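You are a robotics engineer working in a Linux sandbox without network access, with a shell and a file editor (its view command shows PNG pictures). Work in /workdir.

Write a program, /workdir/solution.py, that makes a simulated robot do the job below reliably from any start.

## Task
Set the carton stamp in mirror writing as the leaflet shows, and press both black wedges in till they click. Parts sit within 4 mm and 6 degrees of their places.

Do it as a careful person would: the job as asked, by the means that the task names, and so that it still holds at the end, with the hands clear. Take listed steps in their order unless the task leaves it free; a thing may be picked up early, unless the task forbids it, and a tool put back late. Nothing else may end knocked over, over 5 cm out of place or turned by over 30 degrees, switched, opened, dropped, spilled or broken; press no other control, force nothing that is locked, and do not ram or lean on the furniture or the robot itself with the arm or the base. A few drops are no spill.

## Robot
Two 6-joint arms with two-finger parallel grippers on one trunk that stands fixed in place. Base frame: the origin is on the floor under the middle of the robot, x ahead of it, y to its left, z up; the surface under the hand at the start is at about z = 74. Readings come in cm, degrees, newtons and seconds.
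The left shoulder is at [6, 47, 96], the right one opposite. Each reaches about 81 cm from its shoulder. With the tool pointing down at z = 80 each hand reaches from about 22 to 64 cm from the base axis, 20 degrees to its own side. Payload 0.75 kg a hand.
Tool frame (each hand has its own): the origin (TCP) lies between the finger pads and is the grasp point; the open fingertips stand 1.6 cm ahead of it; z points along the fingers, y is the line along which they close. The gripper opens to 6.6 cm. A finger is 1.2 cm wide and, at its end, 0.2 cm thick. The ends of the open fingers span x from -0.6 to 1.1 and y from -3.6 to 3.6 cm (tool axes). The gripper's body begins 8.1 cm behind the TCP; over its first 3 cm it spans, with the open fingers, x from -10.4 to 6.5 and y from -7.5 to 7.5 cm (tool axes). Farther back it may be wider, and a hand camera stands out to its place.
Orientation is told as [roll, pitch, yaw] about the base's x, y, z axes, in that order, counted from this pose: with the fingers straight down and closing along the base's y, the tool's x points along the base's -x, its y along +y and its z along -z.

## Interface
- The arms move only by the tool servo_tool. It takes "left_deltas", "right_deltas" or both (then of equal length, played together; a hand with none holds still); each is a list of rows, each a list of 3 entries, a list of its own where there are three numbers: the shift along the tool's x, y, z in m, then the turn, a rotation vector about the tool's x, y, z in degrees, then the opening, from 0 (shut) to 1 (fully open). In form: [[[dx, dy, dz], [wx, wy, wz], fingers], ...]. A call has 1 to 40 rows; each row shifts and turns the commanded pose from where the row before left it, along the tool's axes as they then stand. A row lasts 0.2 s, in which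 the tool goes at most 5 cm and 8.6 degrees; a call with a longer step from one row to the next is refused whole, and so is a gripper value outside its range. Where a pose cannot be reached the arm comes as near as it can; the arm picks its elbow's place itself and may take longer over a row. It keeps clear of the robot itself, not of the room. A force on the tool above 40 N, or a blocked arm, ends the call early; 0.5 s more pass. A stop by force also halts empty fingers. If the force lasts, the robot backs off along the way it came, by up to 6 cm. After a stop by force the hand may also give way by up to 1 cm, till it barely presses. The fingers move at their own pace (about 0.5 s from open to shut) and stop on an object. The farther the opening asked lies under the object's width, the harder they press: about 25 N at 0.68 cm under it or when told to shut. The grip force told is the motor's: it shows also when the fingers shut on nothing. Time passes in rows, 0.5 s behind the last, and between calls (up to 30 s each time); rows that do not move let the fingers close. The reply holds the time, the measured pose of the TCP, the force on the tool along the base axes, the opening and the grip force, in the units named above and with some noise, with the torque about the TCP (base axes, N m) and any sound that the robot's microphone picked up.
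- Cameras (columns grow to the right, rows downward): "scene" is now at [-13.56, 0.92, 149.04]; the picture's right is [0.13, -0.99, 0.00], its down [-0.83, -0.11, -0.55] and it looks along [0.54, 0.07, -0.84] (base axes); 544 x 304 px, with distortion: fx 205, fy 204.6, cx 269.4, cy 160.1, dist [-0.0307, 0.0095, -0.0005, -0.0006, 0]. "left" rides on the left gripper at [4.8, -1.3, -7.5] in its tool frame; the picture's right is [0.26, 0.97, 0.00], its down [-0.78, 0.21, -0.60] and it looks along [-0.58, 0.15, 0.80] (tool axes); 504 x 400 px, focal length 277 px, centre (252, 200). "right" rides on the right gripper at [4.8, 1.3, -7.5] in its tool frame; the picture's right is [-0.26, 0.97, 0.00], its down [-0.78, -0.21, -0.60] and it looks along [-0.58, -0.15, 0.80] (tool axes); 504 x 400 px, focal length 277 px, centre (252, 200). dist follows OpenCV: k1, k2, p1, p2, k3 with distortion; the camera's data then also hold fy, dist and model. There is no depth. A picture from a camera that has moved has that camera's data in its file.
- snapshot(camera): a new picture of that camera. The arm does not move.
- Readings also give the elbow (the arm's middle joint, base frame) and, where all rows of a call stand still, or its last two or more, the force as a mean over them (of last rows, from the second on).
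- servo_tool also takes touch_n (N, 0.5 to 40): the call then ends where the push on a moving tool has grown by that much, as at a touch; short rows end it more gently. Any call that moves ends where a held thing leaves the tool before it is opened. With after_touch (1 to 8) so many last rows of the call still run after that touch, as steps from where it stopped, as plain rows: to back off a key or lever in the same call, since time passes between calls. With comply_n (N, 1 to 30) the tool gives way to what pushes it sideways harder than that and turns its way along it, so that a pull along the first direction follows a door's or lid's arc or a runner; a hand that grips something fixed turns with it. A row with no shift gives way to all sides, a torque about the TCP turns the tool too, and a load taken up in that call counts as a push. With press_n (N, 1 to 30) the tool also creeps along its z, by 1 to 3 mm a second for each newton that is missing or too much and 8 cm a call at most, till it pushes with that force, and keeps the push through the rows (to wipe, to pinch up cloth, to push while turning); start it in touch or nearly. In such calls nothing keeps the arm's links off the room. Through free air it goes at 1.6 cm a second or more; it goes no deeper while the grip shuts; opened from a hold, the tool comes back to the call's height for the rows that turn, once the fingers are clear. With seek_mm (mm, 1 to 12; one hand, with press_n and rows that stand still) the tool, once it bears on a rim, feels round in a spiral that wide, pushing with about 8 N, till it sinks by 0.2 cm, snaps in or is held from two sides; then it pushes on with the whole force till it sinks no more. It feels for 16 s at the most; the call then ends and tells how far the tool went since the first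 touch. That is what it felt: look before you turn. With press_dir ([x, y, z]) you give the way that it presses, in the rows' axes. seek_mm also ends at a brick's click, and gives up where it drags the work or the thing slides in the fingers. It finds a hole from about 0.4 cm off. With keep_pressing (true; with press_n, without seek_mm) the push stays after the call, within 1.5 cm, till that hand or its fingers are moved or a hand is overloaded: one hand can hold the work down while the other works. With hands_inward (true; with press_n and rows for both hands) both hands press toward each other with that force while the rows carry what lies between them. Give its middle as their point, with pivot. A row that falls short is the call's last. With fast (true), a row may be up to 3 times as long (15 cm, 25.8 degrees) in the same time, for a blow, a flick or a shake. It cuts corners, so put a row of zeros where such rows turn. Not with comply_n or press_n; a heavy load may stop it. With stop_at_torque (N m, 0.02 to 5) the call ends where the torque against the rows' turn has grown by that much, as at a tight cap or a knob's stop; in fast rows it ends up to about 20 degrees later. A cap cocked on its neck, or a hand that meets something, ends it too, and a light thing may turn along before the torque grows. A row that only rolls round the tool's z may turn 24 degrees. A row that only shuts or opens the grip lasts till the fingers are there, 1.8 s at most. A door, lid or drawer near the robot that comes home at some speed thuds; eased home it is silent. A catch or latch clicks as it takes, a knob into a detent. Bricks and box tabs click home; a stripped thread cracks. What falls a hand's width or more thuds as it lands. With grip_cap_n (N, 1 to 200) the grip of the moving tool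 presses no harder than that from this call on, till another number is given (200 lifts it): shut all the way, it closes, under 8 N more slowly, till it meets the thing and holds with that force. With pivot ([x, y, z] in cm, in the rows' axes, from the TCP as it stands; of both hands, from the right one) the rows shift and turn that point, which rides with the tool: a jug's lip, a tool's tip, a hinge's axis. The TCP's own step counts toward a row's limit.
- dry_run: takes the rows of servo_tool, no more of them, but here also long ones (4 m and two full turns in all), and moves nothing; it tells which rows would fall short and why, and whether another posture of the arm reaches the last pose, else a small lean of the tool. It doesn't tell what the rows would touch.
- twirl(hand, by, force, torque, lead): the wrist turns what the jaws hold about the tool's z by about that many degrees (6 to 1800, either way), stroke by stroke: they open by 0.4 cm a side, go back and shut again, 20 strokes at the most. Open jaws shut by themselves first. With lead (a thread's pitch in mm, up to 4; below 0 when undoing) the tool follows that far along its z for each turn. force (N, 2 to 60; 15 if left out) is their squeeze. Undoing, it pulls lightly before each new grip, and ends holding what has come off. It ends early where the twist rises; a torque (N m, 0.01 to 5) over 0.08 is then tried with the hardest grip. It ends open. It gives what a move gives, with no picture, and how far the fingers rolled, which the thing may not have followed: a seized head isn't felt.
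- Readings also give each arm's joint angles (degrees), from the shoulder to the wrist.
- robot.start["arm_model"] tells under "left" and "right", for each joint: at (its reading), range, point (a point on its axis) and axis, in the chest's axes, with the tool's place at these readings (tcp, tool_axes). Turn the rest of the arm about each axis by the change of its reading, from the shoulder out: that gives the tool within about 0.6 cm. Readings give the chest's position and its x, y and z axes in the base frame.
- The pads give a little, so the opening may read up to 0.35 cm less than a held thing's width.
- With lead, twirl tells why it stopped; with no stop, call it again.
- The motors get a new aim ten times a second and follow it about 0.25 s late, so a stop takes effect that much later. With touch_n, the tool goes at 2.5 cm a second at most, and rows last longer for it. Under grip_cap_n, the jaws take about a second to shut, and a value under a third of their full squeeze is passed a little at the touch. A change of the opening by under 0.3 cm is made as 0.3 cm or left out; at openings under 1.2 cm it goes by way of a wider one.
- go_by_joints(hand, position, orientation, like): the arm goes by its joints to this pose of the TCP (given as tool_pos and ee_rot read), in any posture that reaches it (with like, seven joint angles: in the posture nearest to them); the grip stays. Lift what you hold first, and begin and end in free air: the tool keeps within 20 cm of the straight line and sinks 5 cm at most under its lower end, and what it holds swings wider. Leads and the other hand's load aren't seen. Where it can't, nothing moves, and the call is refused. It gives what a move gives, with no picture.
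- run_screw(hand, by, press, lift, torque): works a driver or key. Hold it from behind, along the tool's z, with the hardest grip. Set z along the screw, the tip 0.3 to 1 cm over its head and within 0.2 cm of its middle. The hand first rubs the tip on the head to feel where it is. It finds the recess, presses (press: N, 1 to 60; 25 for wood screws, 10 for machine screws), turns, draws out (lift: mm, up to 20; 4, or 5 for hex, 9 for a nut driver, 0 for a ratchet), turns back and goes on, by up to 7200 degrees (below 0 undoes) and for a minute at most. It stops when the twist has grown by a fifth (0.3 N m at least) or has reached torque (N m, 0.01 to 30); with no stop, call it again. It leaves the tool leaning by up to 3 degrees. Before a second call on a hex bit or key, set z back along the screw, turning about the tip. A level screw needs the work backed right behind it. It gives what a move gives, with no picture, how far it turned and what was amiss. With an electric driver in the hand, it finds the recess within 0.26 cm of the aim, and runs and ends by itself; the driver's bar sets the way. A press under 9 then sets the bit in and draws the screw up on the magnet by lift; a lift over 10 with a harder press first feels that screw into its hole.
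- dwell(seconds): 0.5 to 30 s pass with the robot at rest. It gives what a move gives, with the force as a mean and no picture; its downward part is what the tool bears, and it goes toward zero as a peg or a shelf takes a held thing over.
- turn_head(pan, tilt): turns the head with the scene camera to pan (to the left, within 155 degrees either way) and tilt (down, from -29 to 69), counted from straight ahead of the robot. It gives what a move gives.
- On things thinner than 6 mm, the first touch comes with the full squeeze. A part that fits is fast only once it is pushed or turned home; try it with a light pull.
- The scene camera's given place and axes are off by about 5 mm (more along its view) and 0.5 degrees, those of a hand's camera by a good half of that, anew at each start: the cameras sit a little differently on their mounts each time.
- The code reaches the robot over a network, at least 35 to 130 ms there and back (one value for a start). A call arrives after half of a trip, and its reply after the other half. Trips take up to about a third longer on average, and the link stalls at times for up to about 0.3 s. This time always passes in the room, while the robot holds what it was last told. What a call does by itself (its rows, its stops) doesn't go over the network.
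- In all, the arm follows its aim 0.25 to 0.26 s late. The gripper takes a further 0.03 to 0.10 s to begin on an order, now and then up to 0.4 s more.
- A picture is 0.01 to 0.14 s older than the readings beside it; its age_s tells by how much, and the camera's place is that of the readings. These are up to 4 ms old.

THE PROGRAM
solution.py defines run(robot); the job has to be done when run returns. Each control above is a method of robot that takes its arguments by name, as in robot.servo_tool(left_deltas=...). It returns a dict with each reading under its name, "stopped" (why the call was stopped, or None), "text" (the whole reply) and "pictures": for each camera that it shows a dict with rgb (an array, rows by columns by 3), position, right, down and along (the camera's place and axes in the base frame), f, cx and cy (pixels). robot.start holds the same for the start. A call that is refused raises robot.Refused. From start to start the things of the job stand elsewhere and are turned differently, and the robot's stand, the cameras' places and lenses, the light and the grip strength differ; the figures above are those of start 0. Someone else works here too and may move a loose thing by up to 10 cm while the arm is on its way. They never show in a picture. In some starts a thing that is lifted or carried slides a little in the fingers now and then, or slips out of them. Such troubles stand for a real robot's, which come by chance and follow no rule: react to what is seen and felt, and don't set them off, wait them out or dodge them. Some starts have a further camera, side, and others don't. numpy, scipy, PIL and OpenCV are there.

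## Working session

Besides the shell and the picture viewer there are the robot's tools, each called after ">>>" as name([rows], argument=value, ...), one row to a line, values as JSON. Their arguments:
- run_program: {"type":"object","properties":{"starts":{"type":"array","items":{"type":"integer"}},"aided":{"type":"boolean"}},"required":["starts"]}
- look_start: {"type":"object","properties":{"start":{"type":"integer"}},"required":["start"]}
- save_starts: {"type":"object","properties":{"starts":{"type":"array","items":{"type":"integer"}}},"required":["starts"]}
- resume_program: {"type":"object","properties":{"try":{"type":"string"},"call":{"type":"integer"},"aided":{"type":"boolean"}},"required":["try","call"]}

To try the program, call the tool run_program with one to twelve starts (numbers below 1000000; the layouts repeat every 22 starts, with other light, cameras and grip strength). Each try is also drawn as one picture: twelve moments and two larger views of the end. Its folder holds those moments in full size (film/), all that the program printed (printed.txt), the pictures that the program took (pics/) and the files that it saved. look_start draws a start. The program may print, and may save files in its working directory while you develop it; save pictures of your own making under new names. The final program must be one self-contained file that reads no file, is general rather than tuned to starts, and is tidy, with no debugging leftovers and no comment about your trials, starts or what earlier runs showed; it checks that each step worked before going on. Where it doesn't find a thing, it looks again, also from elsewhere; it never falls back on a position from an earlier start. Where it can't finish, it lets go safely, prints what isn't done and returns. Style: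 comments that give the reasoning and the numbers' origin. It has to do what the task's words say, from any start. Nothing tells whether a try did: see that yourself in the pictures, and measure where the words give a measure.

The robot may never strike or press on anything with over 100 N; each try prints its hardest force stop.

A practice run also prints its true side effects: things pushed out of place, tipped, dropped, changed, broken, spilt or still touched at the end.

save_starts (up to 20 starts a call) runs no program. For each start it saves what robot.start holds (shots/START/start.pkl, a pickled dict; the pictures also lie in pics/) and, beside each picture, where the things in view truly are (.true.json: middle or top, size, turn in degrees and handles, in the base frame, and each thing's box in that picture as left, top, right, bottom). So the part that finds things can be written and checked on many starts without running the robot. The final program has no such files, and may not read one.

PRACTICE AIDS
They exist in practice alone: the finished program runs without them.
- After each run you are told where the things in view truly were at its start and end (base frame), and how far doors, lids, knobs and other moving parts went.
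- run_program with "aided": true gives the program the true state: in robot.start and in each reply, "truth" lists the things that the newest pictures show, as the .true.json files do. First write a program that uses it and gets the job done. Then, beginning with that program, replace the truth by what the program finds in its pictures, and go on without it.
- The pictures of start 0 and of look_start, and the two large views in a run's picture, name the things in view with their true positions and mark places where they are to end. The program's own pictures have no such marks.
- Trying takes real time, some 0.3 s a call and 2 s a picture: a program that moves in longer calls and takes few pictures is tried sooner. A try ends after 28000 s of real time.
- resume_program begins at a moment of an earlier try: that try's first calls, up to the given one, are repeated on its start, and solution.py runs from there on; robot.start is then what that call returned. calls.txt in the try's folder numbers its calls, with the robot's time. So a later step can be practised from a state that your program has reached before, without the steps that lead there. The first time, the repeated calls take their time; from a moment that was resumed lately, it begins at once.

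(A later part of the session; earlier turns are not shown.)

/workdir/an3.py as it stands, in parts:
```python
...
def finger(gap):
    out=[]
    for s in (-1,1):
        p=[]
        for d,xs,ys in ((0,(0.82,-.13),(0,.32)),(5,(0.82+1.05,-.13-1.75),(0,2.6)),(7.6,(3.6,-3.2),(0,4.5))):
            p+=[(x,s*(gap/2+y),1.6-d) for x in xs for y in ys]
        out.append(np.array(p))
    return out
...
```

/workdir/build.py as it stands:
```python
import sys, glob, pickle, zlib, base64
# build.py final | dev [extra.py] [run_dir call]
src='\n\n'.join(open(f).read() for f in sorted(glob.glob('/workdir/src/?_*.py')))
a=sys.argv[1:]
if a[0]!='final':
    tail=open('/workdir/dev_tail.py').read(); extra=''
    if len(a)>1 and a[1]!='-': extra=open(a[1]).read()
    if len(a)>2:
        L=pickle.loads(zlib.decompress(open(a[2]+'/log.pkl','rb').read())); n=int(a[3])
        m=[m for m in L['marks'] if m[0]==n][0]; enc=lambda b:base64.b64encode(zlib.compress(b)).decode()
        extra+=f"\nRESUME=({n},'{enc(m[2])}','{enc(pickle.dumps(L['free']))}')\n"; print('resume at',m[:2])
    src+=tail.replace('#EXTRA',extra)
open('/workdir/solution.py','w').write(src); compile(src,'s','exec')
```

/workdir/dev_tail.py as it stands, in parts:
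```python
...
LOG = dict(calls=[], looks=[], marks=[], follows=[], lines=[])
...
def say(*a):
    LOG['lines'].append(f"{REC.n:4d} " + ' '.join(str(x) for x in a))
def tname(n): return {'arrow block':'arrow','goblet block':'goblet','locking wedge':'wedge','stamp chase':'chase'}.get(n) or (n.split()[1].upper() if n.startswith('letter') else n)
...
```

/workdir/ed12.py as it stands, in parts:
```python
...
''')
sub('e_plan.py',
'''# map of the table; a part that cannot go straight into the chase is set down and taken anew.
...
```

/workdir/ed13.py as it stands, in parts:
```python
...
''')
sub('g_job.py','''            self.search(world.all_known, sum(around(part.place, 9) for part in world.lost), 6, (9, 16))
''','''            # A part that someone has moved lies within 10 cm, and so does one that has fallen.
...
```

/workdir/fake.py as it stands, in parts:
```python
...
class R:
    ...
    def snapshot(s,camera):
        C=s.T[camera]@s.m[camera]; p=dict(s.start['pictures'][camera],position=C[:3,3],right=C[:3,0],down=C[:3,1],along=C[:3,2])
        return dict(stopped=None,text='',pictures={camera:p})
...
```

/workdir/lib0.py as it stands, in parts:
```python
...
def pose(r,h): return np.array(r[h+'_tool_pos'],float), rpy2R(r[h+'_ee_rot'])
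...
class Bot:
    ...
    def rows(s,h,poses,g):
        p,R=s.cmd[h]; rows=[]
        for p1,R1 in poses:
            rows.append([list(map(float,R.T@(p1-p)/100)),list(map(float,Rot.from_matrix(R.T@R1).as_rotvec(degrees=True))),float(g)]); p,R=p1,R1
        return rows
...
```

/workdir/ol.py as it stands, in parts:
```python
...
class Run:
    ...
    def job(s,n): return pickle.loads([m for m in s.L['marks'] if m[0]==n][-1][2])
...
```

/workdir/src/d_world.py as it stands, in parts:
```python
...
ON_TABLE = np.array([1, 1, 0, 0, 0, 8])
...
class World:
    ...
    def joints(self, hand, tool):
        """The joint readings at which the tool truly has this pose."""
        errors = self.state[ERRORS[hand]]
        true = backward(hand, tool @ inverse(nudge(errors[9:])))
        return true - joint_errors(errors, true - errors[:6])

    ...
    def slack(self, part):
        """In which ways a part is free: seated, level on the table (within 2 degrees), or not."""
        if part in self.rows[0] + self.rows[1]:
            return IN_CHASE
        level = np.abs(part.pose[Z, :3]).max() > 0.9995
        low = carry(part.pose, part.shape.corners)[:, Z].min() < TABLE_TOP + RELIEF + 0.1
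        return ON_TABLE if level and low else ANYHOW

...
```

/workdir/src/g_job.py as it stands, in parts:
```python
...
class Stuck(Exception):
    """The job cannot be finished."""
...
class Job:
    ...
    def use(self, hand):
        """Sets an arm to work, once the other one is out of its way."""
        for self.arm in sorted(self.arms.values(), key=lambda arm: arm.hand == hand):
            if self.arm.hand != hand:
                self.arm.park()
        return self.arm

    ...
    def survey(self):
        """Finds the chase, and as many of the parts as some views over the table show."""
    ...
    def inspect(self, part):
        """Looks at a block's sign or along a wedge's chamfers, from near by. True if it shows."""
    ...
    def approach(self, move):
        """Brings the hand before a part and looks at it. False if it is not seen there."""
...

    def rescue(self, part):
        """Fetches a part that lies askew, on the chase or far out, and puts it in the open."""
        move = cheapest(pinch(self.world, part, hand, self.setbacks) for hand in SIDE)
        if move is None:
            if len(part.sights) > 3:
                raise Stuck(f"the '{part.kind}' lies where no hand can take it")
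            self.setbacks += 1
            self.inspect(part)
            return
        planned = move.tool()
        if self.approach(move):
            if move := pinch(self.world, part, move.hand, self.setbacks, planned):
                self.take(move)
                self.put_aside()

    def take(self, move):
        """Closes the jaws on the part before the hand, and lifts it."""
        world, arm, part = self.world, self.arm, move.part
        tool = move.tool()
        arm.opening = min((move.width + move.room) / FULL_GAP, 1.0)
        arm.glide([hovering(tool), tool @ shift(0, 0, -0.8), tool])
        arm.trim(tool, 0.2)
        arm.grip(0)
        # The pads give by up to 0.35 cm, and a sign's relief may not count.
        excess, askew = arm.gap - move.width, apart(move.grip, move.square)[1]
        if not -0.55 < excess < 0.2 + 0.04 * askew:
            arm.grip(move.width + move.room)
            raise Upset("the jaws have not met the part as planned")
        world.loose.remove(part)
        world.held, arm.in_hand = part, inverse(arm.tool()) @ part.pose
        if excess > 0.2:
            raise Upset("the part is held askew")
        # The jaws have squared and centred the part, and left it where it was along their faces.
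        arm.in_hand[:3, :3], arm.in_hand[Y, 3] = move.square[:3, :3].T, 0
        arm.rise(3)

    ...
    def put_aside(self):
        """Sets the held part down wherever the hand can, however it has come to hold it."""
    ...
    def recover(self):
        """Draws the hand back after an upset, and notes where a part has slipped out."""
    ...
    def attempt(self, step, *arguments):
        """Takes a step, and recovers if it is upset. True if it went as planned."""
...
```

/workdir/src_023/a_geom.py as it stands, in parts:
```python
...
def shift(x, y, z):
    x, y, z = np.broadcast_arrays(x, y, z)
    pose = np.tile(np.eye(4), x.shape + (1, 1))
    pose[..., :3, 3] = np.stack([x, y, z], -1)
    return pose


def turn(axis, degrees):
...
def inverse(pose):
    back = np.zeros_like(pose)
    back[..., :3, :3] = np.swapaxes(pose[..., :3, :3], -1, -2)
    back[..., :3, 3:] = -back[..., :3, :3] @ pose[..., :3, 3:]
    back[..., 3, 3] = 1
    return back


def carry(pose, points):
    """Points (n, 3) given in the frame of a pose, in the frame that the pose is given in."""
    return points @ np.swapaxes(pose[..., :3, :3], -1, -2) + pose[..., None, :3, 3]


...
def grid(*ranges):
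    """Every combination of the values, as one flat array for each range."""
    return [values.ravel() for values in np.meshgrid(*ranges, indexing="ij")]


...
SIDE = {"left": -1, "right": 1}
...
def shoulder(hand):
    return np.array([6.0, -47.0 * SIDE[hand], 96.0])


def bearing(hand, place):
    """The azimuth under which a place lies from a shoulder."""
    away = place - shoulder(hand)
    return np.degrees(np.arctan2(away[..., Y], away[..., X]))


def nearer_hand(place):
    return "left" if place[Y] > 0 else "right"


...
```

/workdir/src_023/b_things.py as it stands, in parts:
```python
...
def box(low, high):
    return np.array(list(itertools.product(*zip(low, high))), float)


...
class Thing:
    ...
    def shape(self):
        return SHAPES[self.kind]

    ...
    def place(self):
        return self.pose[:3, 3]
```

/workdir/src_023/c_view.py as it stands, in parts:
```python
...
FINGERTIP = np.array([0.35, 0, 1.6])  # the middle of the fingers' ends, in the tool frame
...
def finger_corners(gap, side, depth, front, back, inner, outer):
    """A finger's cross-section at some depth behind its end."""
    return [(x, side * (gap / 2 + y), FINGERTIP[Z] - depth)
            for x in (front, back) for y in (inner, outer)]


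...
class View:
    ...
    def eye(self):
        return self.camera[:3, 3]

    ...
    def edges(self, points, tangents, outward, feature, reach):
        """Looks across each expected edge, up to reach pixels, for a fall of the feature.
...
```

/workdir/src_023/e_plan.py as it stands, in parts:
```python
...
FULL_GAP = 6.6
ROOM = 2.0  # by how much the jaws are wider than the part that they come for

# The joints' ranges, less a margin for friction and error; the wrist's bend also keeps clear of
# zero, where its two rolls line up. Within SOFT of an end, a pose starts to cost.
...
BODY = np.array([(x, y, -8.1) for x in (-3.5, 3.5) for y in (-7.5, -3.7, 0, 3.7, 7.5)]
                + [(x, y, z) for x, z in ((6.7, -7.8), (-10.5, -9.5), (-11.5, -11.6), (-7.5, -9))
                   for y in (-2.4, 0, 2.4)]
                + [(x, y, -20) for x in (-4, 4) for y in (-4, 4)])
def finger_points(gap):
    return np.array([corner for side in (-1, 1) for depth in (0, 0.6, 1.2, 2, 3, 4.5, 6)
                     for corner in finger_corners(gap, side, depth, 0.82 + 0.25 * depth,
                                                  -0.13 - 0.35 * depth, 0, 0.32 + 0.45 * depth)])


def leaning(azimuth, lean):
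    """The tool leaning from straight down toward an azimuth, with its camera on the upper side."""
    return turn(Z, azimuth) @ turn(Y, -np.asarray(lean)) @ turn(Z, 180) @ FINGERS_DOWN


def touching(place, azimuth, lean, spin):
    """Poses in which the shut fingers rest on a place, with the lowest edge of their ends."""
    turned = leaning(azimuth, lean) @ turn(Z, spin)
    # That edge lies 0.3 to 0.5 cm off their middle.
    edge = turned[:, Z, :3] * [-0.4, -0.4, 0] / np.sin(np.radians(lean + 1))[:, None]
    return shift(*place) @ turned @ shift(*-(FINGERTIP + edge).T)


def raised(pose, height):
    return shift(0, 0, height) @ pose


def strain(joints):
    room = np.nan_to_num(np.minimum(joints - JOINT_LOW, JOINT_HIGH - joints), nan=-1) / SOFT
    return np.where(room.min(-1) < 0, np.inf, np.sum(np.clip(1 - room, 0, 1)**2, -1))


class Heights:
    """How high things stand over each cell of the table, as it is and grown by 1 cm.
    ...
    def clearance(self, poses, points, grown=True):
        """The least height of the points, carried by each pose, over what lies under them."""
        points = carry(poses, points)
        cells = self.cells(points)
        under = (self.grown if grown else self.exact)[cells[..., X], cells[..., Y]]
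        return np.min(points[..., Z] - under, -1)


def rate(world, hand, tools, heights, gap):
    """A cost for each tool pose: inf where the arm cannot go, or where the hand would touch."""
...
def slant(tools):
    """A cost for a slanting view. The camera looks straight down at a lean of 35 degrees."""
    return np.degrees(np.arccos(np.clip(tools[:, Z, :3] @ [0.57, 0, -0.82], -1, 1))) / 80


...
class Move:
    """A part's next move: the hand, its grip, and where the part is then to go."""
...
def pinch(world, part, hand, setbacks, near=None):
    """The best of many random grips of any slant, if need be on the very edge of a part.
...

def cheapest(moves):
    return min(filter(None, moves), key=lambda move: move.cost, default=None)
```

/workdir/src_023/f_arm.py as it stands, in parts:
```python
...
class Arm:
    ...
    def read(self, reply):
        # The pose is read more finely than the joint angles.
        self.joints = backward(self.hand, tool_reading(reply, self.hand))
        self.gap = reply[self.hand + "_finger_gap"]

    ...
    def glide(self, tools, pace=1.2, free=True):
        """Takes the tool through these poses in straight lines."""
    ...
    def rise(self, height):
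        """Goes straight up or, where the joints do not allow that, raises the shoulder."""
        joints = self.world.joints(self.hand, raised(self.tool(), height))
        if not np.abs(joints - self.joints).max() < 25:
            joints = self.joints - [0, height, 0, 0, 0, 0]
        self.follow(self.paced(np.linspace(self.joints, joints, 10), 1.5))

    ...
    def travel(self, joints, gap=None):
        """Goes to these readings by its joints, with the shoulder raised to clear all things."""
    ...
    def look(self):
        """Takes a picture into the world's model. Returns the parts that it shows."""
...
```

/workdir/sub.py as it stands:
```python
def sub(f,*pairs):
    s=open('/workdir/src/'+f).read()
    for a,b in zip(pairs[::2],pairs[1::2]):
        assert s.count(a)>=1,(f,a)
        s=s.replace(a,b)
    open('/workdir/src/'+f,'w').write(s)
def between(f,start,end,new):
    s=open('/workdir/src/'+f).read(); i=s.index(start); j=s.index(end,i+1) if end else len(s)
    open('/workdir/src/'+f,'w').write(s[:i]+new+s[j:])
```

```bash
cd /workdir && python lg.py 016_start9 | cut -c1-160 | tail -12; cat > t15.py <<'EOF'
import os
os.environ['OMP_NUM_THREADS']='1'; os.environ['OPENBLAS_NUM_THREADS']='1'
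exec(open('/workdir/ol.py').read())
cv2.setNumThreads(1)
from multiprocessing import Pool
R=Run('runs/024_start1001'); J=R.job(211); W=J.world; W.state[:30]=0
part=[p for p in W.loose if p.kind=='arrow'][0]; W.loose=[part]
def best_clear(tools,hand,gap,H):
    ok=np.isfinite(strain(W.joints(hand,tools))); t=tools[ok]
    if not len(t): return -9,-9
    f=H.clearance(t,finger_points(gap),grown=False)>0.1; t=t[f]
    if not len(t): return -9,-9
    return H.clearance(t,BODY).max(),H.clearance(t,BODY,grown=False).max()
def one(a):
    x,y=a; rng=np.random.default_rng(1); hand=nearer_hand([x,y])
    part.pose=shift(x,y,75.25)@turn(Z,YAW); H=Heights(W,[part])
    half, away = part.shape.corners.max(0), shoulder(hand) - part.place
    swing, lean, spin, *share = rng.uniform([[-80, 0, -180, -0.5, -0.5, -0.5], [-20, 30, -180, 0, 0, 0]],[[80, 56, 180, 1, 1, 1], [20, 66, 180, 1, 1, 1]], (60000, 2, 6)).reshape(-1, 6).T
    axes = leaning(bearing(hand, part.place) + swing, lean) @ turn(Z, spin)
    line = np.abs(axes[:, :3, Y] @ part.pose[:3, :3])
    closing, askew = np.eye(3)[line.argmax(1)], np.degrees(np.arccos(line.max(1)))
    tips = np.transpose(share) * half * np.sign(away @ part.pose[:3, :3]) * (1 - closing)
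    ends = np.abs(tips) + line * (closing @ half / line.max(1))[:, None]
    margin = np.min(np.where(closing, np.inf, half - ends), 1)
    tools = shift(*carry(part.pose, tips).T) @ axes @ shift(*-FINGERTIP)
    good=(margin>0.15)&(askew<32)
    p=np.max([best_clear(tools[good&(closing[:,ax]>0)],hand,2*half[ax]+0.9,H) for ax in (0,1)],0)
    # lower finger on the top
    tips=np.transpose(share)*(half-0.4)*np.sign(away@part.pose[:3,:3]); tips[:,2]=half[2]+0.1
    out=[]
    for gap in (0,3,6.6):
        low=np.sign(-axes[:,Z,Y])
        tools=shift(*carry(part.pose,tips).T)@axes@shift(-FINGERTIP[0],-low*gap/2,-FINGERTIP[2])
        out.append(best_clear(tools,hand,gap,H))
    return p,np.max(out,0)
YAW=float(sys.argv[1])
xs=[63.5,65,66.5,68,69.5]; ys=np.arange(-13,12,2.0)
with Pool(2) as P: res=np.array(P.map(one,[(x,y) for x in xs for y in ys])).reshape(len(xs),len(ys),2,2)
np.set_printoptions(precision=1)
print(ys)
for i,n in enumerate(('pinch','top')):
    for j,m in enumerate(('grown','exact')): print(n,m); print(res[::-1,:,i,j])
EOF
time python t15.py 10
```

```text
016_start9 loads 2224222222223
6 ORIENT [1.32 0.15] <survey >
19 askew S sk20
22 FORGET S [68.42 -8.8 75.25] <pick S>
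36 lower 6 [ 0.03 -0.18 -0.01] <load F>
109 lower 5 [-0.05 -0.17 0.28] <load G>
179 lower 4 [ 0. -0.21 0.21] <load E>
299 lower 4 [-0.08 -0.22 0.1 ] <load L>
329 lower 4 [-0.08 -0.16 0.08] <load A>
369 STUCK no grip was found for the 'S' <block_home S>
[-13. -11.  -9.  -7.  -5.  -3.  -1.   1.   3.   5.   7.   9.  11.]
pinch grown
[[ 2.5  1.2 -0.4 -2.9 -9.  -9.  -9.  -9.  -9.  -9.   1.9  3.7  4.7]
 [ 5.2  4.   1.2 -0.2 -2.5 -9.  -9.  -9.  -9.   2.8  4.1  5.   5.9]
 [ 6.   5.   3.3  2.3  0.4 -2.5 -9.  -9.   2.3  4.   5.3  6.1  6.6]
 [ 6.5  5.9  5.3  3.5  1.9  0.4 -2.6 -9.   4.4  5.2  6.2  6.9  7.4]
 [ 7.   6.9  4.6  4.1  3.1  1.1 -9.  -9.  -9.   6.   7.1  7.6  8.3]]
pinch exact
[[ 2.8  1.2 -0.4 -2.9 -9.  -9.  -9.  -9.  -9.  -9.   1.9  3.7  4.7]
 [ 5.2  4.4  2.1  0.6 -2.5 -9.  -9.  -9.  -9.   2.8  4.1  5.   5.9]
 [ 6.   5.3  4.5  2.3  0.7 -2.5 -9.  -9.   2.5  4.1  5.3  6.1  6.6]
 [ 7.   6.4  5.7  4.2  2.5  0.9 -1.3 -9.   4.4  5.6  6.2  6.9  7.4]
 [ 7.   6.9  4.8  4.1  3.2  1.1 -9.  -9.  -9.   6.   7.1  7.6  8.3]]
top grown
[[ 6.4  5.   2.7  1.5  0.1 -9.  -9.  -9.  -9.   3.7  4.8  5.6  6.4]
 [ 7.2  5.5  4.   2.6  1.5 -0.3 -9.  -9.   3.6  5.   5.9  6.7  7.2]
 [ 7.5  6.4  5.2  3.7  2.5  1.2 -0.4  3.5  5.1  5.9  6.8  7.5  7.9]
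 [ 7.8  7.3  6.5  5.   3.8  2.5  1.3  4.6  5.9  6.8  7.4  8.3  9.1]
 [ 8.4  7.7  7.1  5.7  4.7  3.8  2.7  5.6  6.8  7.4  8.   9.1  9.7]]
top exact
[[ 6.4  5.5  3.6  2.1  0.1 -9.  -9.  -9.  -9.   3.7  4.8  5.6  6.4]
 [ 7.3  6.5  4.7  3.   1.9  0.2 -9.  -9.   3.9  5.   5.9  6.7  7.2]
 [ 8.1  6.8  6.   4.6  3.4  1.6  0.1  3.6  5.1  5.9  6.8  7.5  7.9]
 [ 8.1  7.6  6.9  5.4  4.3  3.3  2.3  5.   6.   6.9  7.5  8.3  9.1]
 [ 8.9  8.1  7.5  6.1  5.5  4.5  3.4  5.7  6.8  7.4  8.1  9.1  9.7]]
real	0m27.808s
user	0m49.120s
sys	0m2.892s
```

```bash
cd /workdir && python lg.py 016_start9 18 26 | cut -c1-900;  python lg.py 016_start9 365 371 | cut -c1-600; python lg.py 020_start9 0 60 | cut -c1-2500; python - <<'EOF'
exec(open('/workdir/ol.py').read())
for r in ('016_start9','020_start9'):
    R=Run('runs/'+r)
    s=set()
    for n in sorted(R.looks):
        for t in R.looks[n]['truth'] or []:
            if ' s ' in t['name'] and t['centre'][0]>60: s.add((tuple(np.round(t['centre'],1)),t['yaw']))
    print(r,s)
EOF
```

```text
19 look l G R L I / 19 PICK S [68.4 -8.8 75.2] right w4.0 sk20 cost 10.7 q[30. 69. 40. 10. 26. -6.] goal [34. 14. 75.2] / 22 FORGET S [68.42 -8.8 75.25] / 22 look r A S / 22 pick -> False / 22 PICK F [45.7 23.4 75.2] left w2.4 sk0 cost 2.1 q[ 27. 29. 123. 126. 12. 40.] goal None / 25 look l F R I
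365 BLOCK_HOME 1 / 369 look l F R A G G L A S we go / 369 STUCK no grip was found for the 'S' / 371 look l R A G I L E we G L A S go S
22 PICK S [66.5 -3.2 75.2] right w4.0 sk11 cost 6.3 q[ 38. 69. 44. -25. 18. 42.] goal None / 24 look r S / 24 INSPECT S [66.7 -3.2 75.3] sure 0.0 / 26 look r S / 26 pick -> False / 26 [('letter s block', [66.4, -2.8, 75.2], -166.0, 0), ('letter s block', [55.6, -27.4, 75.2], 85.0, 0)] / 26 PICK S [66.3 -3.1 75.3] right w4.0 sk12 cost 6.2 q[ 37. 69. 43. -15. 20. 31.] goal None / 28 look r S / 32 trim 3 [0.04 0.08 0.04] / 33 grip 3.92 / 34 PUT_ASIDE / 34 SET_DOWN / 36 look r G I / 39 [('letter s block', [36.1, 18.8, 75.2], -136.0, 0), ('letter s block', [55.6, -27.4, 75.2], 85.0, 0)] / 39 PICK F [45.7 23.4 75.2] left w2.4 sk0 cost 2.1 q[ 27. 29. 123. 126. 12. 40.] goal None / 42 look l F R I / 45 grip 2.31 / 46 LOAD 0 / 48 look l F / 51 lower 3 [ 0. -0.2 0.24] / 52 look l F / 54 [('letter s block', [36.1, 18.8, 75.2], -136.0, 0), ('letter s block', [55.6, -27.4, 75.2], 85.0, 0)]
016_start9 {((np.float64(68.2), np.float64(-8.3), np.float64(75.2)), -165.0), ((np.float64(66.4), np.float64(-2.8), np.float64(75.2)), -166.0)}
020_start9 {((np.float64(66.4), np.float64(-2.8), np.float64(75.2)), -166.0)}
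```

```bash
cd /workdir && for r in 017 018 019; do echo == $r; python lg.py ${r}_start9 0 60 | cut -c1-1800; done; grep -l -i rake *.py src*/*.py; ls runs/017_start9 runs/018_start9
```

```text
== 017
22 RAKE S [66.5 -3.2 75.2] sure 0.0 / 24 look r S / 25 grip 0.0 / 28 INSPECT S [64.2 -8.8 75.3] sure 0.0 / 30 FORGET S [64.23 -8.76 75.25] / 30 look r G S / 30 inspect -> False / 30 [('letter a block', [69.2, -15.4, 75.2], -160.0, 0), ('letter g block', [63.3, -22.0, 75.2], 36.0, 0), ('letter s block', [66.4, -3.0, 75.2], -166.0, 0)] / 30 RAKE S [66.4 -3.5 75.3] sure 0.0 / 32 look r A S / 33 grip 0.0 / 36 INSPECT S [64. -8.9 75.3] sure 0.0 / 38 FORGET S [64.04 -8.92 75.25] / 38 look r A S / 38 inspect -> False / 38 [('letter a block', [69.2, -15.4, 75.2], -160.0, 0), ('letter g block', [63.3, -22.0, 75.2], 36.0, 0), ('letter s block', [66.5, -3.0, 75.2], -165.0, 0)] / 38 RAKE S [66.5 -3.6 75.3] sure 0.0 / 40 look r A S / 41 grip 0.0 / 44 INSPECT S [64.1 -8.9 75.3] sure 0.0 / 46 FORGET S [64.11 -8.92 75.25] / 46 look r G S / 46 inspect -> False / 46 [('letter a block', [69.2, -15.4, 75.2], -160.0, 0), ('letter g block', [63.3, -22.0, 75.2], 36.0, 0), ('letter s block', [66.5, -3.0, 75.2], -165.0, 0)]
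== 018
22 RAKE S [66.5 -3.2 75.2] sure 0.0 / 24 look r S / 25 grip 0.0 / 27 0 [0.34 0.25 1.18] [-16.2, -7.2, 6.1] [([66.4, -2.8, 75.2], -166.0, 0)] / 28 [([66.4, -2.8, 75.2], -166.0, 0)] / 29 0.2 [0.2 0.27 1.05] [-4.2, -0.2, 3.8] [([66.5, -2.9, 75.2], -166.0, 0)] / 30 [([66.5, -2.9, 75.2], -166.0, 0)] / 31 0.4 [-0.13 0.26 0.51] [-5.7, 1.4, 2.8] [([66.5, -2.9, 75.2], -166.0, 0)] / 32 [([66.5, -2.9, 75.2], -166.0, 0)] / 33 0.6 [0.03 0.31 0.73] [0.6, 0.7, -1.8] [([66.5, -2.9, 75.2], -166.0, 0)] / 34 [([66.5, -2.9, 75.2], -166.0, 0)] / 35 1 [-0.07 0.12 0.18] [8.5, 3.8, -1.2] [([66.5, -2.9, 75.2], -166.0, 0)] / 35 [([66.5, -2.9, 75.2], -166.0, 0)] / 36 INSPECT S [64.2 -8.7 75.3] sure 0.0 / 38 FORGET S [64.24 -8.74 75.25] / 38 look r G S / 38 inspect -> False / 38 RAKE S [66.5 -3.4 75.2] sure 0.0 / 40 look r S / 41 grip 0.0 / 42 UPSET out of reach / 42 RECOVER
== 019
22 SWIVEL S [66.5 -3.2 75.2] sure 0.0 / 24 look r A S / 25 grip 0.0 / 28 INSPECT S [66.5 -3.2 75.2] sure 0.0 / 30 look r S / 30 [('letter s block', [66.4, -1.9, 75.2], -176.0, 0), ('letter s block', [55.6, -27.4, 75.2], 85.0, 0)] / 30 SWIVEL S [66.2 -2.2 75.2] sure 0.0 / 30 STUCK the 'S' lies where no hand can take it
ed4.py
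ed5.py
runs/017_start9:
calls.txt
film
film.png
log.pkl
log.txt
pics
printed.txt
solution.py

runs/018_start9:
calls.txt
film
film.png
log.pkl
log.txt
pics
printed.txt
solution.py
```

```bash
cd /workdir && grep -n "def rake" -A 48 runs/018_start9/solution.py | head -120; sed -n 1,32p src/c_view.py; tail -n 32 dev_tail.py
```

```text
1726:    def rake(self, part):
1727-        """Draws a part that no grip reaches nearer, with the shut fingertips on its top."""
1728-        world, hand = self.world, nearer_hand(part.place)
1729-        heights, toward = Heights(world, [part]), bearing(hand, part.place)
1730-        angle, length = grid(np.arange(-75, 76, 15), [2, 4, 6])
1731-        ways = -length[:, None] * turn(Z, toward + angle)[:, :3, X]
1732-        # A way has to be free for the part, grown by a quarter, and should gain the most reach.
1733-        outline = part.place + [1.25, 1.25, 1] * (part.shape.edges[0] @ part.pose[:3, :3].T)
1734-        free = heights.clearance(shift(*ways.T[..., None] * [0.4, 0.7, 1]), outline, False) > -0.2
1735-        gain = np.where(free.all(1), length * np.cos(np.radians(angle)), -np.inf)
1736-        way = ways[np.argmax(gain)]
1737-        nearer, swing, lean, spin = grid([0, 0.4, 0.8], [-10, 0, 10], np.arange(21, 58, 3),
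1738-                                         np.arange(-150, 151, 30))
1739-
1740-        def tools():
1741-            top = np.r_[part.place[:2], carry(part.pose, part.shape.corners)[:, Z].max()]
1742-            return touching(top - nearer[:, None] * turn(Z, toward)[:3, X], toward + swing, lean,
1743-                            spin)
1744-
1745-        cost = nearer + np.abs(spin) / 200 + sum(rate(world, hand, shift(*step) @ tools(), heights, 0)
1746-                                                 for step in (0 * way, way))
1747-        if not np.isfinite(cost.min() - gain.max()):
1748-            raise Stuck(f"the '{part.kind}' lies where no hand can take it")
1749-        arm = self.use(hand)
1750-        arm.travel(world.joints(hand, raised(tools()[np.argmin(cost)], 3)), FULL_GAP)
1751-        if part in arm.look():
1752-            tool = tools()[np.argmin(cost)]
1753-            arm.grip(0)
1754-            arm.glide([raised(tool, 1.2)])
1755-            # Aimed 0.4 cm too low, the soft arm bears on the part with about 2 N.
1756-            arm.glide([raised(tool, -0.4), shift(*way) @ raised(tool, -0.4)], 0.4, free=False)
1757-            part.pose = shift(*way) @ part.pose
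1758-            arm.rise(3)
1759-            self.inspect(part)
1760-
1761-    def let_go(self, room):
1762-        part, self.world.held, self.arm.in_hand = self.world.held, None, None
1763-        self.arm.grip(self.arm.gap + room)
1764-        return part
1765-
1766-    def set_down(self, goal):
1767-        """Stands the held part on the table."""
1768-        world, arm = self.world, self.arm
1769-        arm.travel(world.joints(arm.hand, raised(goal @ inverse(arm.in_hand), 2.5)))
1770-        arm.look()
1771-        tool = goal @ inverse(arm.in_hand)
1772-        arm.glide([raised(tool, 1.5), raised(tool, -0.1)], free=False)
1773-        if arm.tool()[Z, 3] > tool[Z, 3] + 1.6:
1774-            raise Upset("the part has landed on something")
# ---------------------------------------------------------------------------------------------
# Pictures of the hand cameras. A thing is first matched by the colours that it would show, and
# its pose is then fitted to its edges, which are found to a fraction of a pixel.
# ---------------------------------------------------------------------------------------------
FINGERTIP = np.array([0.35, 0, 1.6])  # the middle of the fingers' ends, in the tool frame

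# How well a pixel's colour (column) agrees with the expected one (row). Shadow makes the chase
# dark and gloss makes a wedge grey, so those two agree in part. Red counts double, because it
# alone tells blocks of like size apart.
AGREEMENT = np.array([[1, 0, 0, 0, 0, 0], [0, 1, 0, 0.2, 0.2, 0], [0, 0, 2, 0, 0, 0],
                      [0, 0, 0, 1, 0.6, 0], [0, 0, 0, 0.6, 1, 0]])


def in_area(points):
    return np.all((points[..., :2] > WORK_AREA[0]) & (points[..., :2] < WORK_AREA[1]), -1)


def finger_corners(gap, side, depth, front, back, inner, outer):
    """A finger's cross-section at some depth behind its end."""
    return [(x, side * (gap / 2 + y), FINGERTIP[Z] - depth)
            for x in (front, back) for y in (inner, outer)]


def finger_hulls(gap):
    """Convex pieces that enclose the fingers, which widen from their ends like pyramids."""
    # Cross-sections as the hand cameras show them: depth, front, back, inner and outer face.
    sections = [(0, 0.82, -0.13, 0, 0.32), (5, 1.87, -1.88, 0.3, 2.6), (7.6, 3.6, -3.2, 0.3, 4.5)]
    return [np.array(finger_corners(gap, side, *sections[k])
                     + finger_corners(gap, side, *sections[k + 1]))
            for side in (-1, 1) for k in (0, 1)]


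            elif isinstance(x, (str, int, float)): desc.append(x if not isinstance(x, float) else round(x, 2))
        say(name.upper(), *desc)
    _wrap(Job, name, b, lambda s, c, r, *a, **k: say(' ', name, '->', r) if r is False else None)
for _n in 'survey inspect pick set_down load block_home wedge_home recover put_aside rescue take'.split():
    if hasattr(Job, _n): _mark(_n)
_wrap(Job, 'advance', lambda s, row: LOG['marks'].append((REC.n, 'advance', pickle.dumps(s))))
def dev_main(job):
    if RESUME: job.survey = lambda: None
    try: job.do()
    except Stuck as e:
        say('STUCK', e); print('Stopped:', e); job.let_go_safely()
    f = job.faults(); job.withdraw(); print('faults', len(f), f[:2])
Job.__getstate__ = lambda s: {k: v for k, v in s.__dict__.items() if k != 'survey'}
RESUME = None
#EXTRA
def run(robot):
    global REC
    REC = Rec(robot, RESUME[0] if RESUME else 0); t0 = time.process_time()
    try:
        if RESUME:
            job = pickle.loads(zlib.decompress(base64.b64decode(RESUME[1])))
            for arm in job.arms.values():
                arm.robot = REC; arm.free = pickle.loads(zlib.decompress(base64.b64decode(RESUME[2])))[arm.hand].astype(np.float32)
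        else: job = Job(REC)
        LOG['free'] = {h: a.free.round().astype(np.uint8) for h, a in job.arms.items()}
        dev_main(job)
    except Stuck as e:
        say('STUCK', e); print('Not done:', e)
    except Exception:
        say(traceback.format_exc()); print(traceback.format_exc()[-700:])
    print('calls', REC.n, 'looks', len(LOG['looks']), 't', REC.t, 'cpu', round(time.process_time() - t0), 'MB', __import__('resource').getrusage(0).ru_maxrss // 1024)
    open('log.txt', 'w').write('\n'.join(LOG['lines']) + '\n'); open('log.pkl', 'wb').write(zlib.compress(pickle.dumps(LOG)))
```

```bash
cd /workdir && ls runs/018_start9/pics | head -20; grep -n "0.2, 0.4\|for share\|def rake" -A 16 runs/018_start9/solution.py | sed -n '/DEV\|for share/,$p' | tail -30; python - <<'EOF'
import cv2,glob,numpy as np
f=sorted(glob.glob('/workdir/runs/018_start9/pics/*right.png'),key=lambda f:int(f.split('/')[-1].split('_')[0])); print(f)
ims=[cv2.imread(x)[::-1,::-1] for x in f[-8:-2]]
cv2.imwrite('/workdir/v/a.png',np.vstack([np.hstack(ims[:3]),np.hstack(ims[3:6])]))
EOF
```

```text
031_right.json
031_right.png
034_right.json
034_right.png
039_right.json
039_right.png
041_right.json
041_right.png
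044_right.json
044_right.png
046_right.json
046_right.png
052_right.json
052_right.png
055_right.json
055_right.png
1466-
1467-    def rise(self, height):
1468-        """Goes straight up or, where the joints do not allow that, raises the shoulder."""
1469-        joints = self.world.joints(self.hand, raised(self.tool(), height))
1470-        if not np.abs(joints - self.joints).max() < 25:
1471-            joints = self.joints - [0, height, 0, 0, 0, 0]
1472-        self.follow(self.paced(np.linspace(self.joints, joints, 10), 1.5))
1473-
1474-    def trim(self, tool, tolerance):
1475-        """Corrects the pose till it is within tolerance, or as near as three tries bring it."""
1476-        for _ in range(3):
1477-            distance, angle = apart(self.tool(), tool)
--
1726:    def rake(self, part):
1727-        """Draws a part that no grip reaches nearer, with the shut fingertips on its top."""
1728-        world, hand = self.world, nearer_hand(part.place)
1729-        heights, toward = Heights(world, [part]), bearing(hand, part.place)
1730-        angle, length = grid(np.arange(-75, 76, 15), [2, 4, 6])
1731-        ways = -length[:, None] * turn(Z, toward + angle)[:, :3, X]
1732-        # A way has to be free for the part, grown by a quarter, and should gain the most reach.
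1733-        outline = part.place + [1.25, 1.25, 1] * (part.shape.edges[0] @ part.pose[:3, :3].T)
1734-        free = heights.clearance(shift(*ways.T[..., None] * [0.4, 0.7, 1]), outline, False) > -0.2
1735-        gain = np.where(free.all(1), length * np.cos(np.radians(angle)), -np.inf)
1736-        way = ways[np.argmax(gain)]
1737-        nearer, swing, lean, spin = grid([0, 0.4, 0.8], [-10, 0, 10], np.arange(21, 58, 3),
1738-                                         np.arange(-150, 151, 30))
1739-
1740-        def tools():
1741-            top = np.r_[part.place[:2], carry(part.pose, part.shape.corners)[:, Z].max()]
1742-            return touching(top - nearer[:, None] * turn(Z, toward)[:3, X], toward + swing, lean,
['/workdir/runs/018_start9/pics/031_right.png', '/workdir/runs/018_start9/pics/034_right.png', '/workdir/runs/018_start9/pics/039_right.png', '/workdir/runs/018_start9/pics/041_right.png', '/workdir/runs/018_start9/pics/044_right.png', '/workdir/runs/018_start9/pics/046_right.png', '/workdir/runs/018_start9/pics/052_right.png', '/workdir/runs/018_start9/pics/055_right.png']
```

View /workdir/v/a.png

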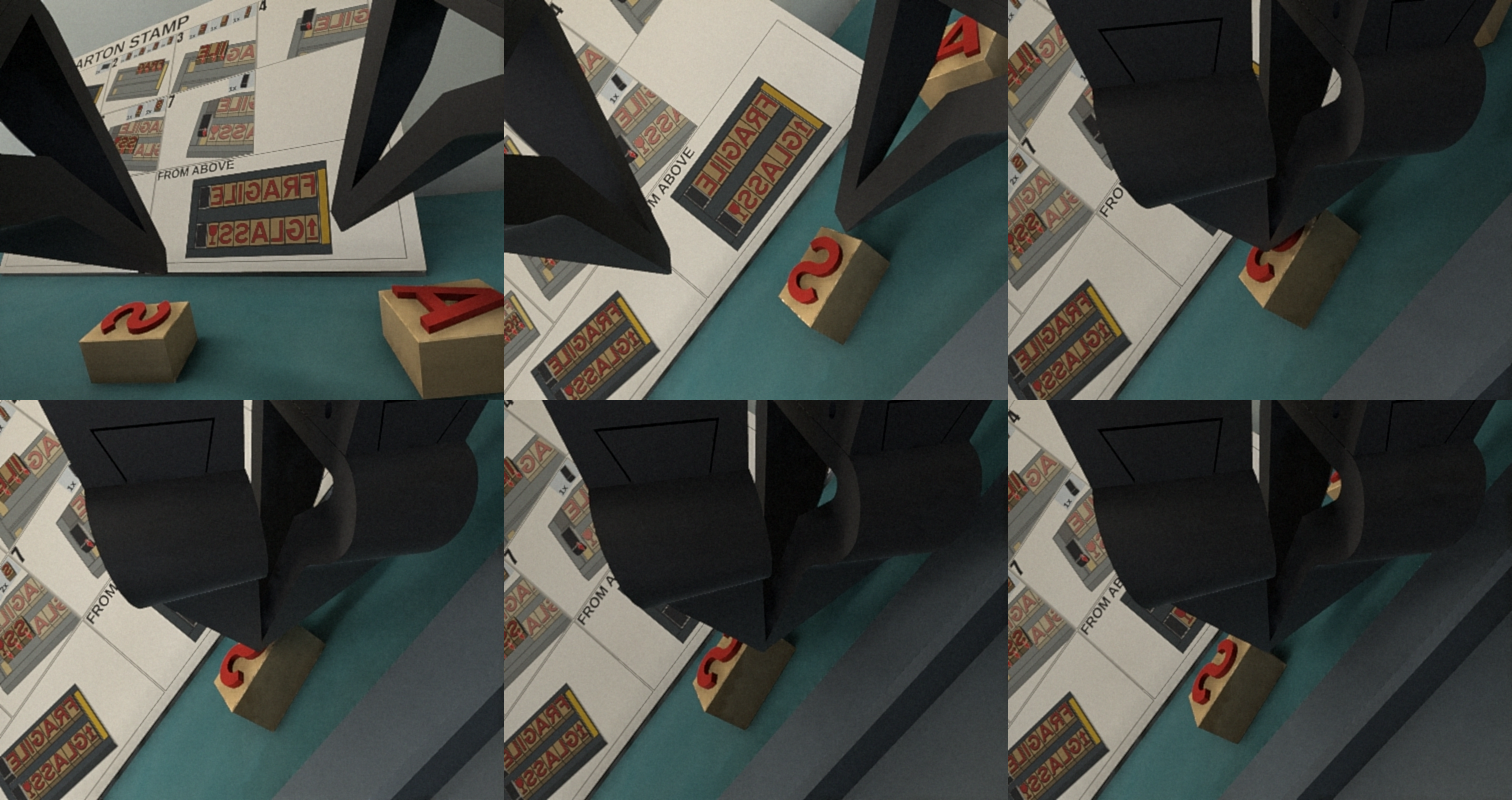

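```bash
cd /workdir && cat > x_drag.py <<'EOF'
def dev_main(job):
    W=job.world; job.survey()
    def truth(p):
        T=[x for x in REC.truth if tname(x['name'])==p.kind]; x=min(T,key=lambda x:np.linalg.norm(x['centre']-p.place)); return x['centre'],x['yaw'],x['tilt']
    parts=sorted([p for p in W.loose if p.kind!='wedge' and p.place[Y]<-10],key=lambda p:np.linalg.norm(p.place-shoulder('right')))
    for part,(gap,lean,spin,depth) in zip(parts,[(0,20,180,0.5),(6.6,45,90,0.5),(6.6,45,90,1.0),(0,45,0,1.0),(3,45,90,0.25)]):
        arm=job.use('right'); job.inspect(part); toward=bearing('right',part.place)
        axes=leaning(toward,lean)@turn(Z,spin)
        pts=np.array([c for s in (-1,1) for c in finger_corners(gap,s,0,0.82,-0.13,0,0.32)])
        z=(pts@axes[:3,:3].T)[:,Z]; low=pts[z<z.min()+0.05].mean(0)
        top=part.place+[0,0,1.25]
        tool=shift(*top)@axes@shift(*-low)
        way=-3*turn(Z,toward)[:3,X]
        try:
            arm.travel(W.joints('right',raised(tool,3)),max(gap,0.01)); arm.glide([raised(tool,1)])
            arm.look(); say('EXP',part.kind,gap,lean,spin,depth,truth(part))
            for s in (0,0.33,0.66,1):
                t=shift(*s*way)@raised(tool,-depth); arm.glide([t],0.4,free=False); d=arm.tool()[:3,3]-shift(*s*way)[:3,3]-tool[:3,3]
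                r=REC.snapshot(camera='right'); say('  ',s,d,LOG['calls'][-2][3]['right_wrist_force'],truth(part))
            arm.rise(3)
        except Upset: job.recover()
    print('\n'.join(l for l in LOG['lines'] if 'EXP' in l or '    0' in l or '    1' in l))
EOF
python build.py dev x_drag.py
```

```text
(no output)
```

>>> run_program(starts=[1001], aided=true)

```text
start 1001: the program ran to its end; ended at 103 s after 53 calls; force stops 0; side effects: none; picture: runs/025_start1001/film.png
truly, at the start (base frame, cm): letter f block middle [30.1, 24.6, 75.2], turned -75.0 degrees; letter r block middle [62.9, 28.0, 75.2], turned 69.0 degrees; letter a block middle [60.7, -29.4, 75.2], turned 101.0 degrees; letter g block middle [45.4, -28.0, 75.2], turned -53.0 degrees; letter i block middle [66.5, 8.9, 75.2], turned 7.0 degrees; letter l block middle [43.5, 26.0, 75.2], turned 51.0 degrees; letter e block middle [42.2, -2.7, 75.2], turned -121.0 degrees; arrow block middle [67.0, -14.4, 75.2], turned -167.0 degrees; letter g block middle [55.1, 16.0, 75.2], turned -147.0 degrees; letter l block middle [53.0, 26.5, 75.2], turned -12.0 degrees; letter a block middle [33.8, -5.1, 75.2], turned -119.0 degrees; letter s block middle [48.2, 33.8, 75.2], turned -66.0 degrees; letter s block middle [43.8, -18.2, 75.2], turned -9.0 degrees; goblet block middle [66.4, -23.7, 75.2], turned 92.0 degrees; locking wedge middle [41.4, -42.1, 75.1], turned 33.0 degrees; locking wedge middle [35.2, 6.1, 75.1], turned -71.0 degrees
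truly, at the end (base frame, cm): letter f block middle [30.1, 24.6, 75.2], turned -75.0 degrees; letter r block middle [62.9, 28.0, 75.2], turned 69.0 degrees; letter a block middle [60.7, -29.4, 75.2], turned 101.0 degrees; letter g block middle [43.9, -28.8, 75.2], turned -53.0 degrees; letter i block middle [66.5, 8.9, 75.2], turned 7.0 degrees; letter l block middle [43.5, 26.0, 75.2], turned 51.0 degrees; letter e block middle [42.2, -2.7, 75.2], turned -121.0 degrees; arrow block middle [67.1, -14.2, 75.2], turned -167.0 degrees; letter g block middle [55.1, 16.0, 75.2], turned -147.0 degrees; letter l block middle [53.0, 26.5, 75.2], turned -12.0 degrees; letter a block middle [33.8, -5.1, 75.2], turned -119.0 degrees; letter s block middle [48.2, 33.8, 75.2], turned -66.0 degrees; letter s block middle [43.8, -18.2, 75.2], turned -9.0 degrees; goblet block middle [66.4, -23.7, 75.2], turned 92.0 degrees; locking wedge middle [41.4, -42.1, 75.1], turned 33.0 degrees; locking wedge middle [35.2, 6.1, 75.1], turned -71.0 degrees
  21 EXP G 0 20 180 0.5 ([45.4, -28.0, 75.2], -53.0, 0)
  23    0 [0.12 0.25 0.05] [-1.9, 0.3, 3.7] ([45.6, -27.8, 75.2], -53.0, 0)
  25    0.33 [0.42 0.22 0.05] [0.9, 0.1, -0.4] ([45.2, -28.2, 75.2], -53.0, 0)
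  27    0.66 [0.43 0.34 0.09] [2.9, 0.8, 3.8] ([44.7, -28.4, 75.2], -53.0, 0)
  29    1 [0.41 0.26 0.08] [-3.4, -4.2, 0.5] ([43.9, -28.8, 75.2], -53.0, 0)
  44 EXP arrow 3 45 90 0.25 ([67.0, -14.4, 75.2], -167.0, 0)
  46    0 [-0.01 -0.   -0.1 ] [-7.1, -2.6, -0.3] ([67.2, -14.1, 75.2], -167.0, 0)
  48    0.33 [ 0.02 -0.02 -0.23] [3.2, 2.7, -2.1] ([67.1, -14.2, 75.2], -167.0, 0)
  50    0.66 [ 0.03  0.06 -0.26] [4.7, 2.2, -1.7] ([67.1, -14.2, 75.2], -167.0, 0)
  52    1 [-0.06  0.11 -0.27] [-6.7, -3.2, -1.2] ([67.1, -14.2, 75.2], -167.0, 0)
calls 53 looks 14 t 103.4 cpu 13 MB 272
```

```bash
cd /workdir && cp -r src src_024 && python - <<'EOF'
exec(open('sub.py').read())
sub('e_plan.py',
'''def cheapest(moves):''',
'''def dragging(world, part, hand):
    """A move that puts a fingertip on a level part's top, and the way to draw the part nearer.

    The open hand is rolled and touches with its lower finger. That lifts the gripper's body over
    the filled chase, so the hand reaches about 2 cm farther than for any grip.
    """
    heights, toward = Heights(world, [part]), bearing(hand, part.place)
    angle, length = grid(np.arange(-75, 76, 15), [2, 4])
    ways = -length[:, None] * turn(Z, toward + angle)[:, :3, X]
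    free = heights.clearance(shift(*ways.T) @ part.pose, part.shape.edges[0]) > -0.3
    way = ways[np.argmax(free * length * np.cos(np.radians(angle)))]
    corners = carry(part.pose, box(-part.shape.size / 2, part.shape.size / 2))
    corner = corners[np.argmin(np.linalg.norm(corners - shoulder(hand), axis=1))]
    middle = np.r_[part.place[:2], corner[Z]]
    # The nearer to that corner it touches, the sooner the part tips over instead of sliding.
    share, swing, lean, spin = grid([0, 0.2, 0.4, 0.6], [-20, -10, 0, 10, 20], np.arange(20, 66, 2),
                                    np.arange(-175, 180, 10))
    tools = touching((middle + share[:, None] * (corner - middle)).T, toward + swing, lean, spin)
    tools = tools @ shift(0, np.sign(tools[:, Z, Y]) * FULL_GAP / 2, 0)
    cost = 5 * share + slant(tools) + sum(rate(world, hand, shift(*step) @ tools, heights, FULL_GAP)
                                          for step in (0 * way, 0.15 * way - [0, 0, BEARING], way))
    if not (free.any() and np.isfinite(cost.min())):
        return None, None
    grip = inverse(part.pose) @ tools[np.argmin(cost)]
    return Move(cost.min(), part, hand, grip, grip, FULL_GAP, 0, None), way


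def cheapest(moves):''',
'''ROOM = 2.0  # by how much the jaws are wider than the part that they come for
''','''ROOM = 2.0  # by how much the jaws are wider than the part that they come for
BEARING = 0.8  # aimed this much too low, the soft arm bears on a part with about 3 N
''')
between('g_job.py','''    def rescue(self, part):''','''    def take(self, move):''','''    def rescue(self, part):
        """Fetches a part that lies askew, on the chase or far out, and puts it in the open."""
        move = cheapest(pinch(self.world, part, hand, self.setbacks) for hand in SIDE)
        if move is not None:
            planned = move.tool()
            if not self.approach(move):
                return
            if move := pinch(self.world, part, move.hand, self.setbacks, planned):
                self.take(move)
                self.put_aside()
                return
        self.setbacks += 1
        if not self.drag(part):
            if len(part.sights) > 3:
                raise Stuck(f"the '{part.kind}' lies where no hand can take it")
            self.inspect(part)

    def drag(self, part):
        """Draws a part nearer with a fingertip on its top. False if even that cannot be done."""
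        move, way = dragging(self.world, part, nearer_hand(part.place))
        if move is None or self.world.slack(part) is not ON_TABLE:
            return False
        if self.approach(move):
            tool, arm = move.tool(), self.arm
            arm.glide([raised(tool, 0.8), tool] + [shift(*share * way) @ raised(tool, -BEARING)
                                                   for share in (0.15, 1)], 0.4, free=False)
            # The fingertip slips by about a quarter of the way.
            part.pose, part.sights = shift(*0.75 * way) @ part.pose, []
            arm.rise(3)
            self.inspect(part)
        return True

''')
EOF
sed -n '/def rescue/,/def take/p' src/g_job.py | tail -8; cat sub.py; sed -i "s/put_aside rescue take'/put_aside rescue take drag'/" dev_tail.py
cat > t16.py <<'EOF'
import os
os.environ['OMP_NUM_THREADS']='1'; os.environ['OPENBLAS_NUM_THREADS']='1'
exec(open('/workdir/ol.py').read())
cv2.setNumThreads(1)
from multiprocessing import Pool
R=Run('runs/024_start1001'); J=R.job(211); W=J.world; W.state[:30]=0
part=[p for p in W.loose if p.kind=='arrow'][0]; W.loose=[part]
def one(a):
    x,y=a; hand=nearer_hand([x,y]); part.pose=shift(x,y,75.25)@turn(Z,YAW)
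    m,way=dragging(W,part,hand)
    if (x,y)==(66.5,-5): print(m.cost,W.joints(hand,m.tool()),way,m.tool()[:3,:3])
    return 99 if m is None else m.cost
YAW=float(sys.argv[1])
xs=[63.5,65,66.5,68,69.5]; ys=np.arange(-13,12,2.0)
with Pool(2) as P: res=np.array(P.map(one,[(x,y) for x in xs for y in ys])).reshape(len(xs),len(ys))
np.set_printoptions(precision=1)
print(ys); print(res[::-1])
EOF
time python t16.py 10
```

```text
                                                   for share in (0.15, 1)], 0.4, free=False)
            # The fingertip slips by about a quarter of the way.
            part.pose, part.sights = shift(*0.75 * way) @ part.pose, []
            arm.rise(3)
            self.inspect(part)
        return True

    def take(self, move):
def sub(f,*pairs):
    s=open('/workdir/src/'+f).read()
    for a,b in zip(pairs[::2],pairs[1::2]):
        assert s.count(a)>=1,(f,a)
        s=s.replace(a,b)
    open('/workdir/src/'+f,'w').write(s)
def between(f,start,end,new):
    s=open('/workdir/src/'+f).read(); i=s.index(start); j=s.index(end,i+1) if end else len(s)
    open('/workdir/src/'+f,'w').write(s[:i]+new+s[j:])
4.792795882145175 [  35.7    68.88   36.53  -21.64   38.52 -151.42] [-2.58 -3.05 -0.  ] [[ 0.72  0.32  0.62]
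 [ 0.28 -0.95  0.16]
 [ 0.64  0.06 -0.77]]
[-13. -11.  -9.  -7.  -5.  -3.  -1.   1.   3.   5.   7.   9.  11.]
[[ 0.8  2.   4.5  8.3 99.  99.  99.  99.  99.   6.1  3.3  1.8  0.7]
 [ 0.4  0.9  2.3  5.1  9.4 99.  99.  99.   5.8  3.1  1.6  0.5  0.2]
 [ 0.2  0.3  0.7  2.   4.8 11.9 99.   6.1  3.   1.6  0.5  0.2  0.1]
 [ 0.1  0.1  0.2  0.6  1.7  4.5 11.6  3.6  1.5  0.9  0.2  0.1  0.1]
 [ 0.1  0.1  0.2  0.7  1.3  2.6  5.4  2.4  0.9  0.8  0.2  0.1  0.1]]
real	0m5.831s
user	0m10.134s
sys	0m0.684s
```

```bash
cd /workdir && cat > x_d2.py <<'EOF'
def dev_main(job):
    W=job.world
    def truth(): return [(x['centre'],x['yaw'],x['tilt']) for x in REC.truth if 'arrow' in x['name']]
    for k in range(7):
        job.attempt(job.advance,1); say('TRUTH',truth())
        if W.rows[1]: break
    print('\n'.join(l[:150] for l in LOG['lines']))
EOF
python build.py dev x_d2.py runs/024_start1001 211; head -c 300 runs/024_start1001/calls.txt; grep -n "^21[01] " runs/024_start1001/calls.txt | cut -c1-100
```

```text
resume at (211, 'advance')
1 3.2 s servo_tool
2 6.2 s servo_tool
3 6.3 s snapshot
4 10.9 s servo_tool
5 14.1 s servo_tool
6 14.2 s snapshot
7 21.0 s servo_tool
8 21.1 s snapshot
9 25.9 s servo_tool
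10 26.0 s snapshot
11 31.0 s servo_tool
12 31.1 s snapshot
13 34.0 s servo_tool
14 34.0 s snapshot
15 40.0 s servo_tool
16 40.0 s210:210 419.5 s servo_tool
211:211 419.6 s snapshot
```

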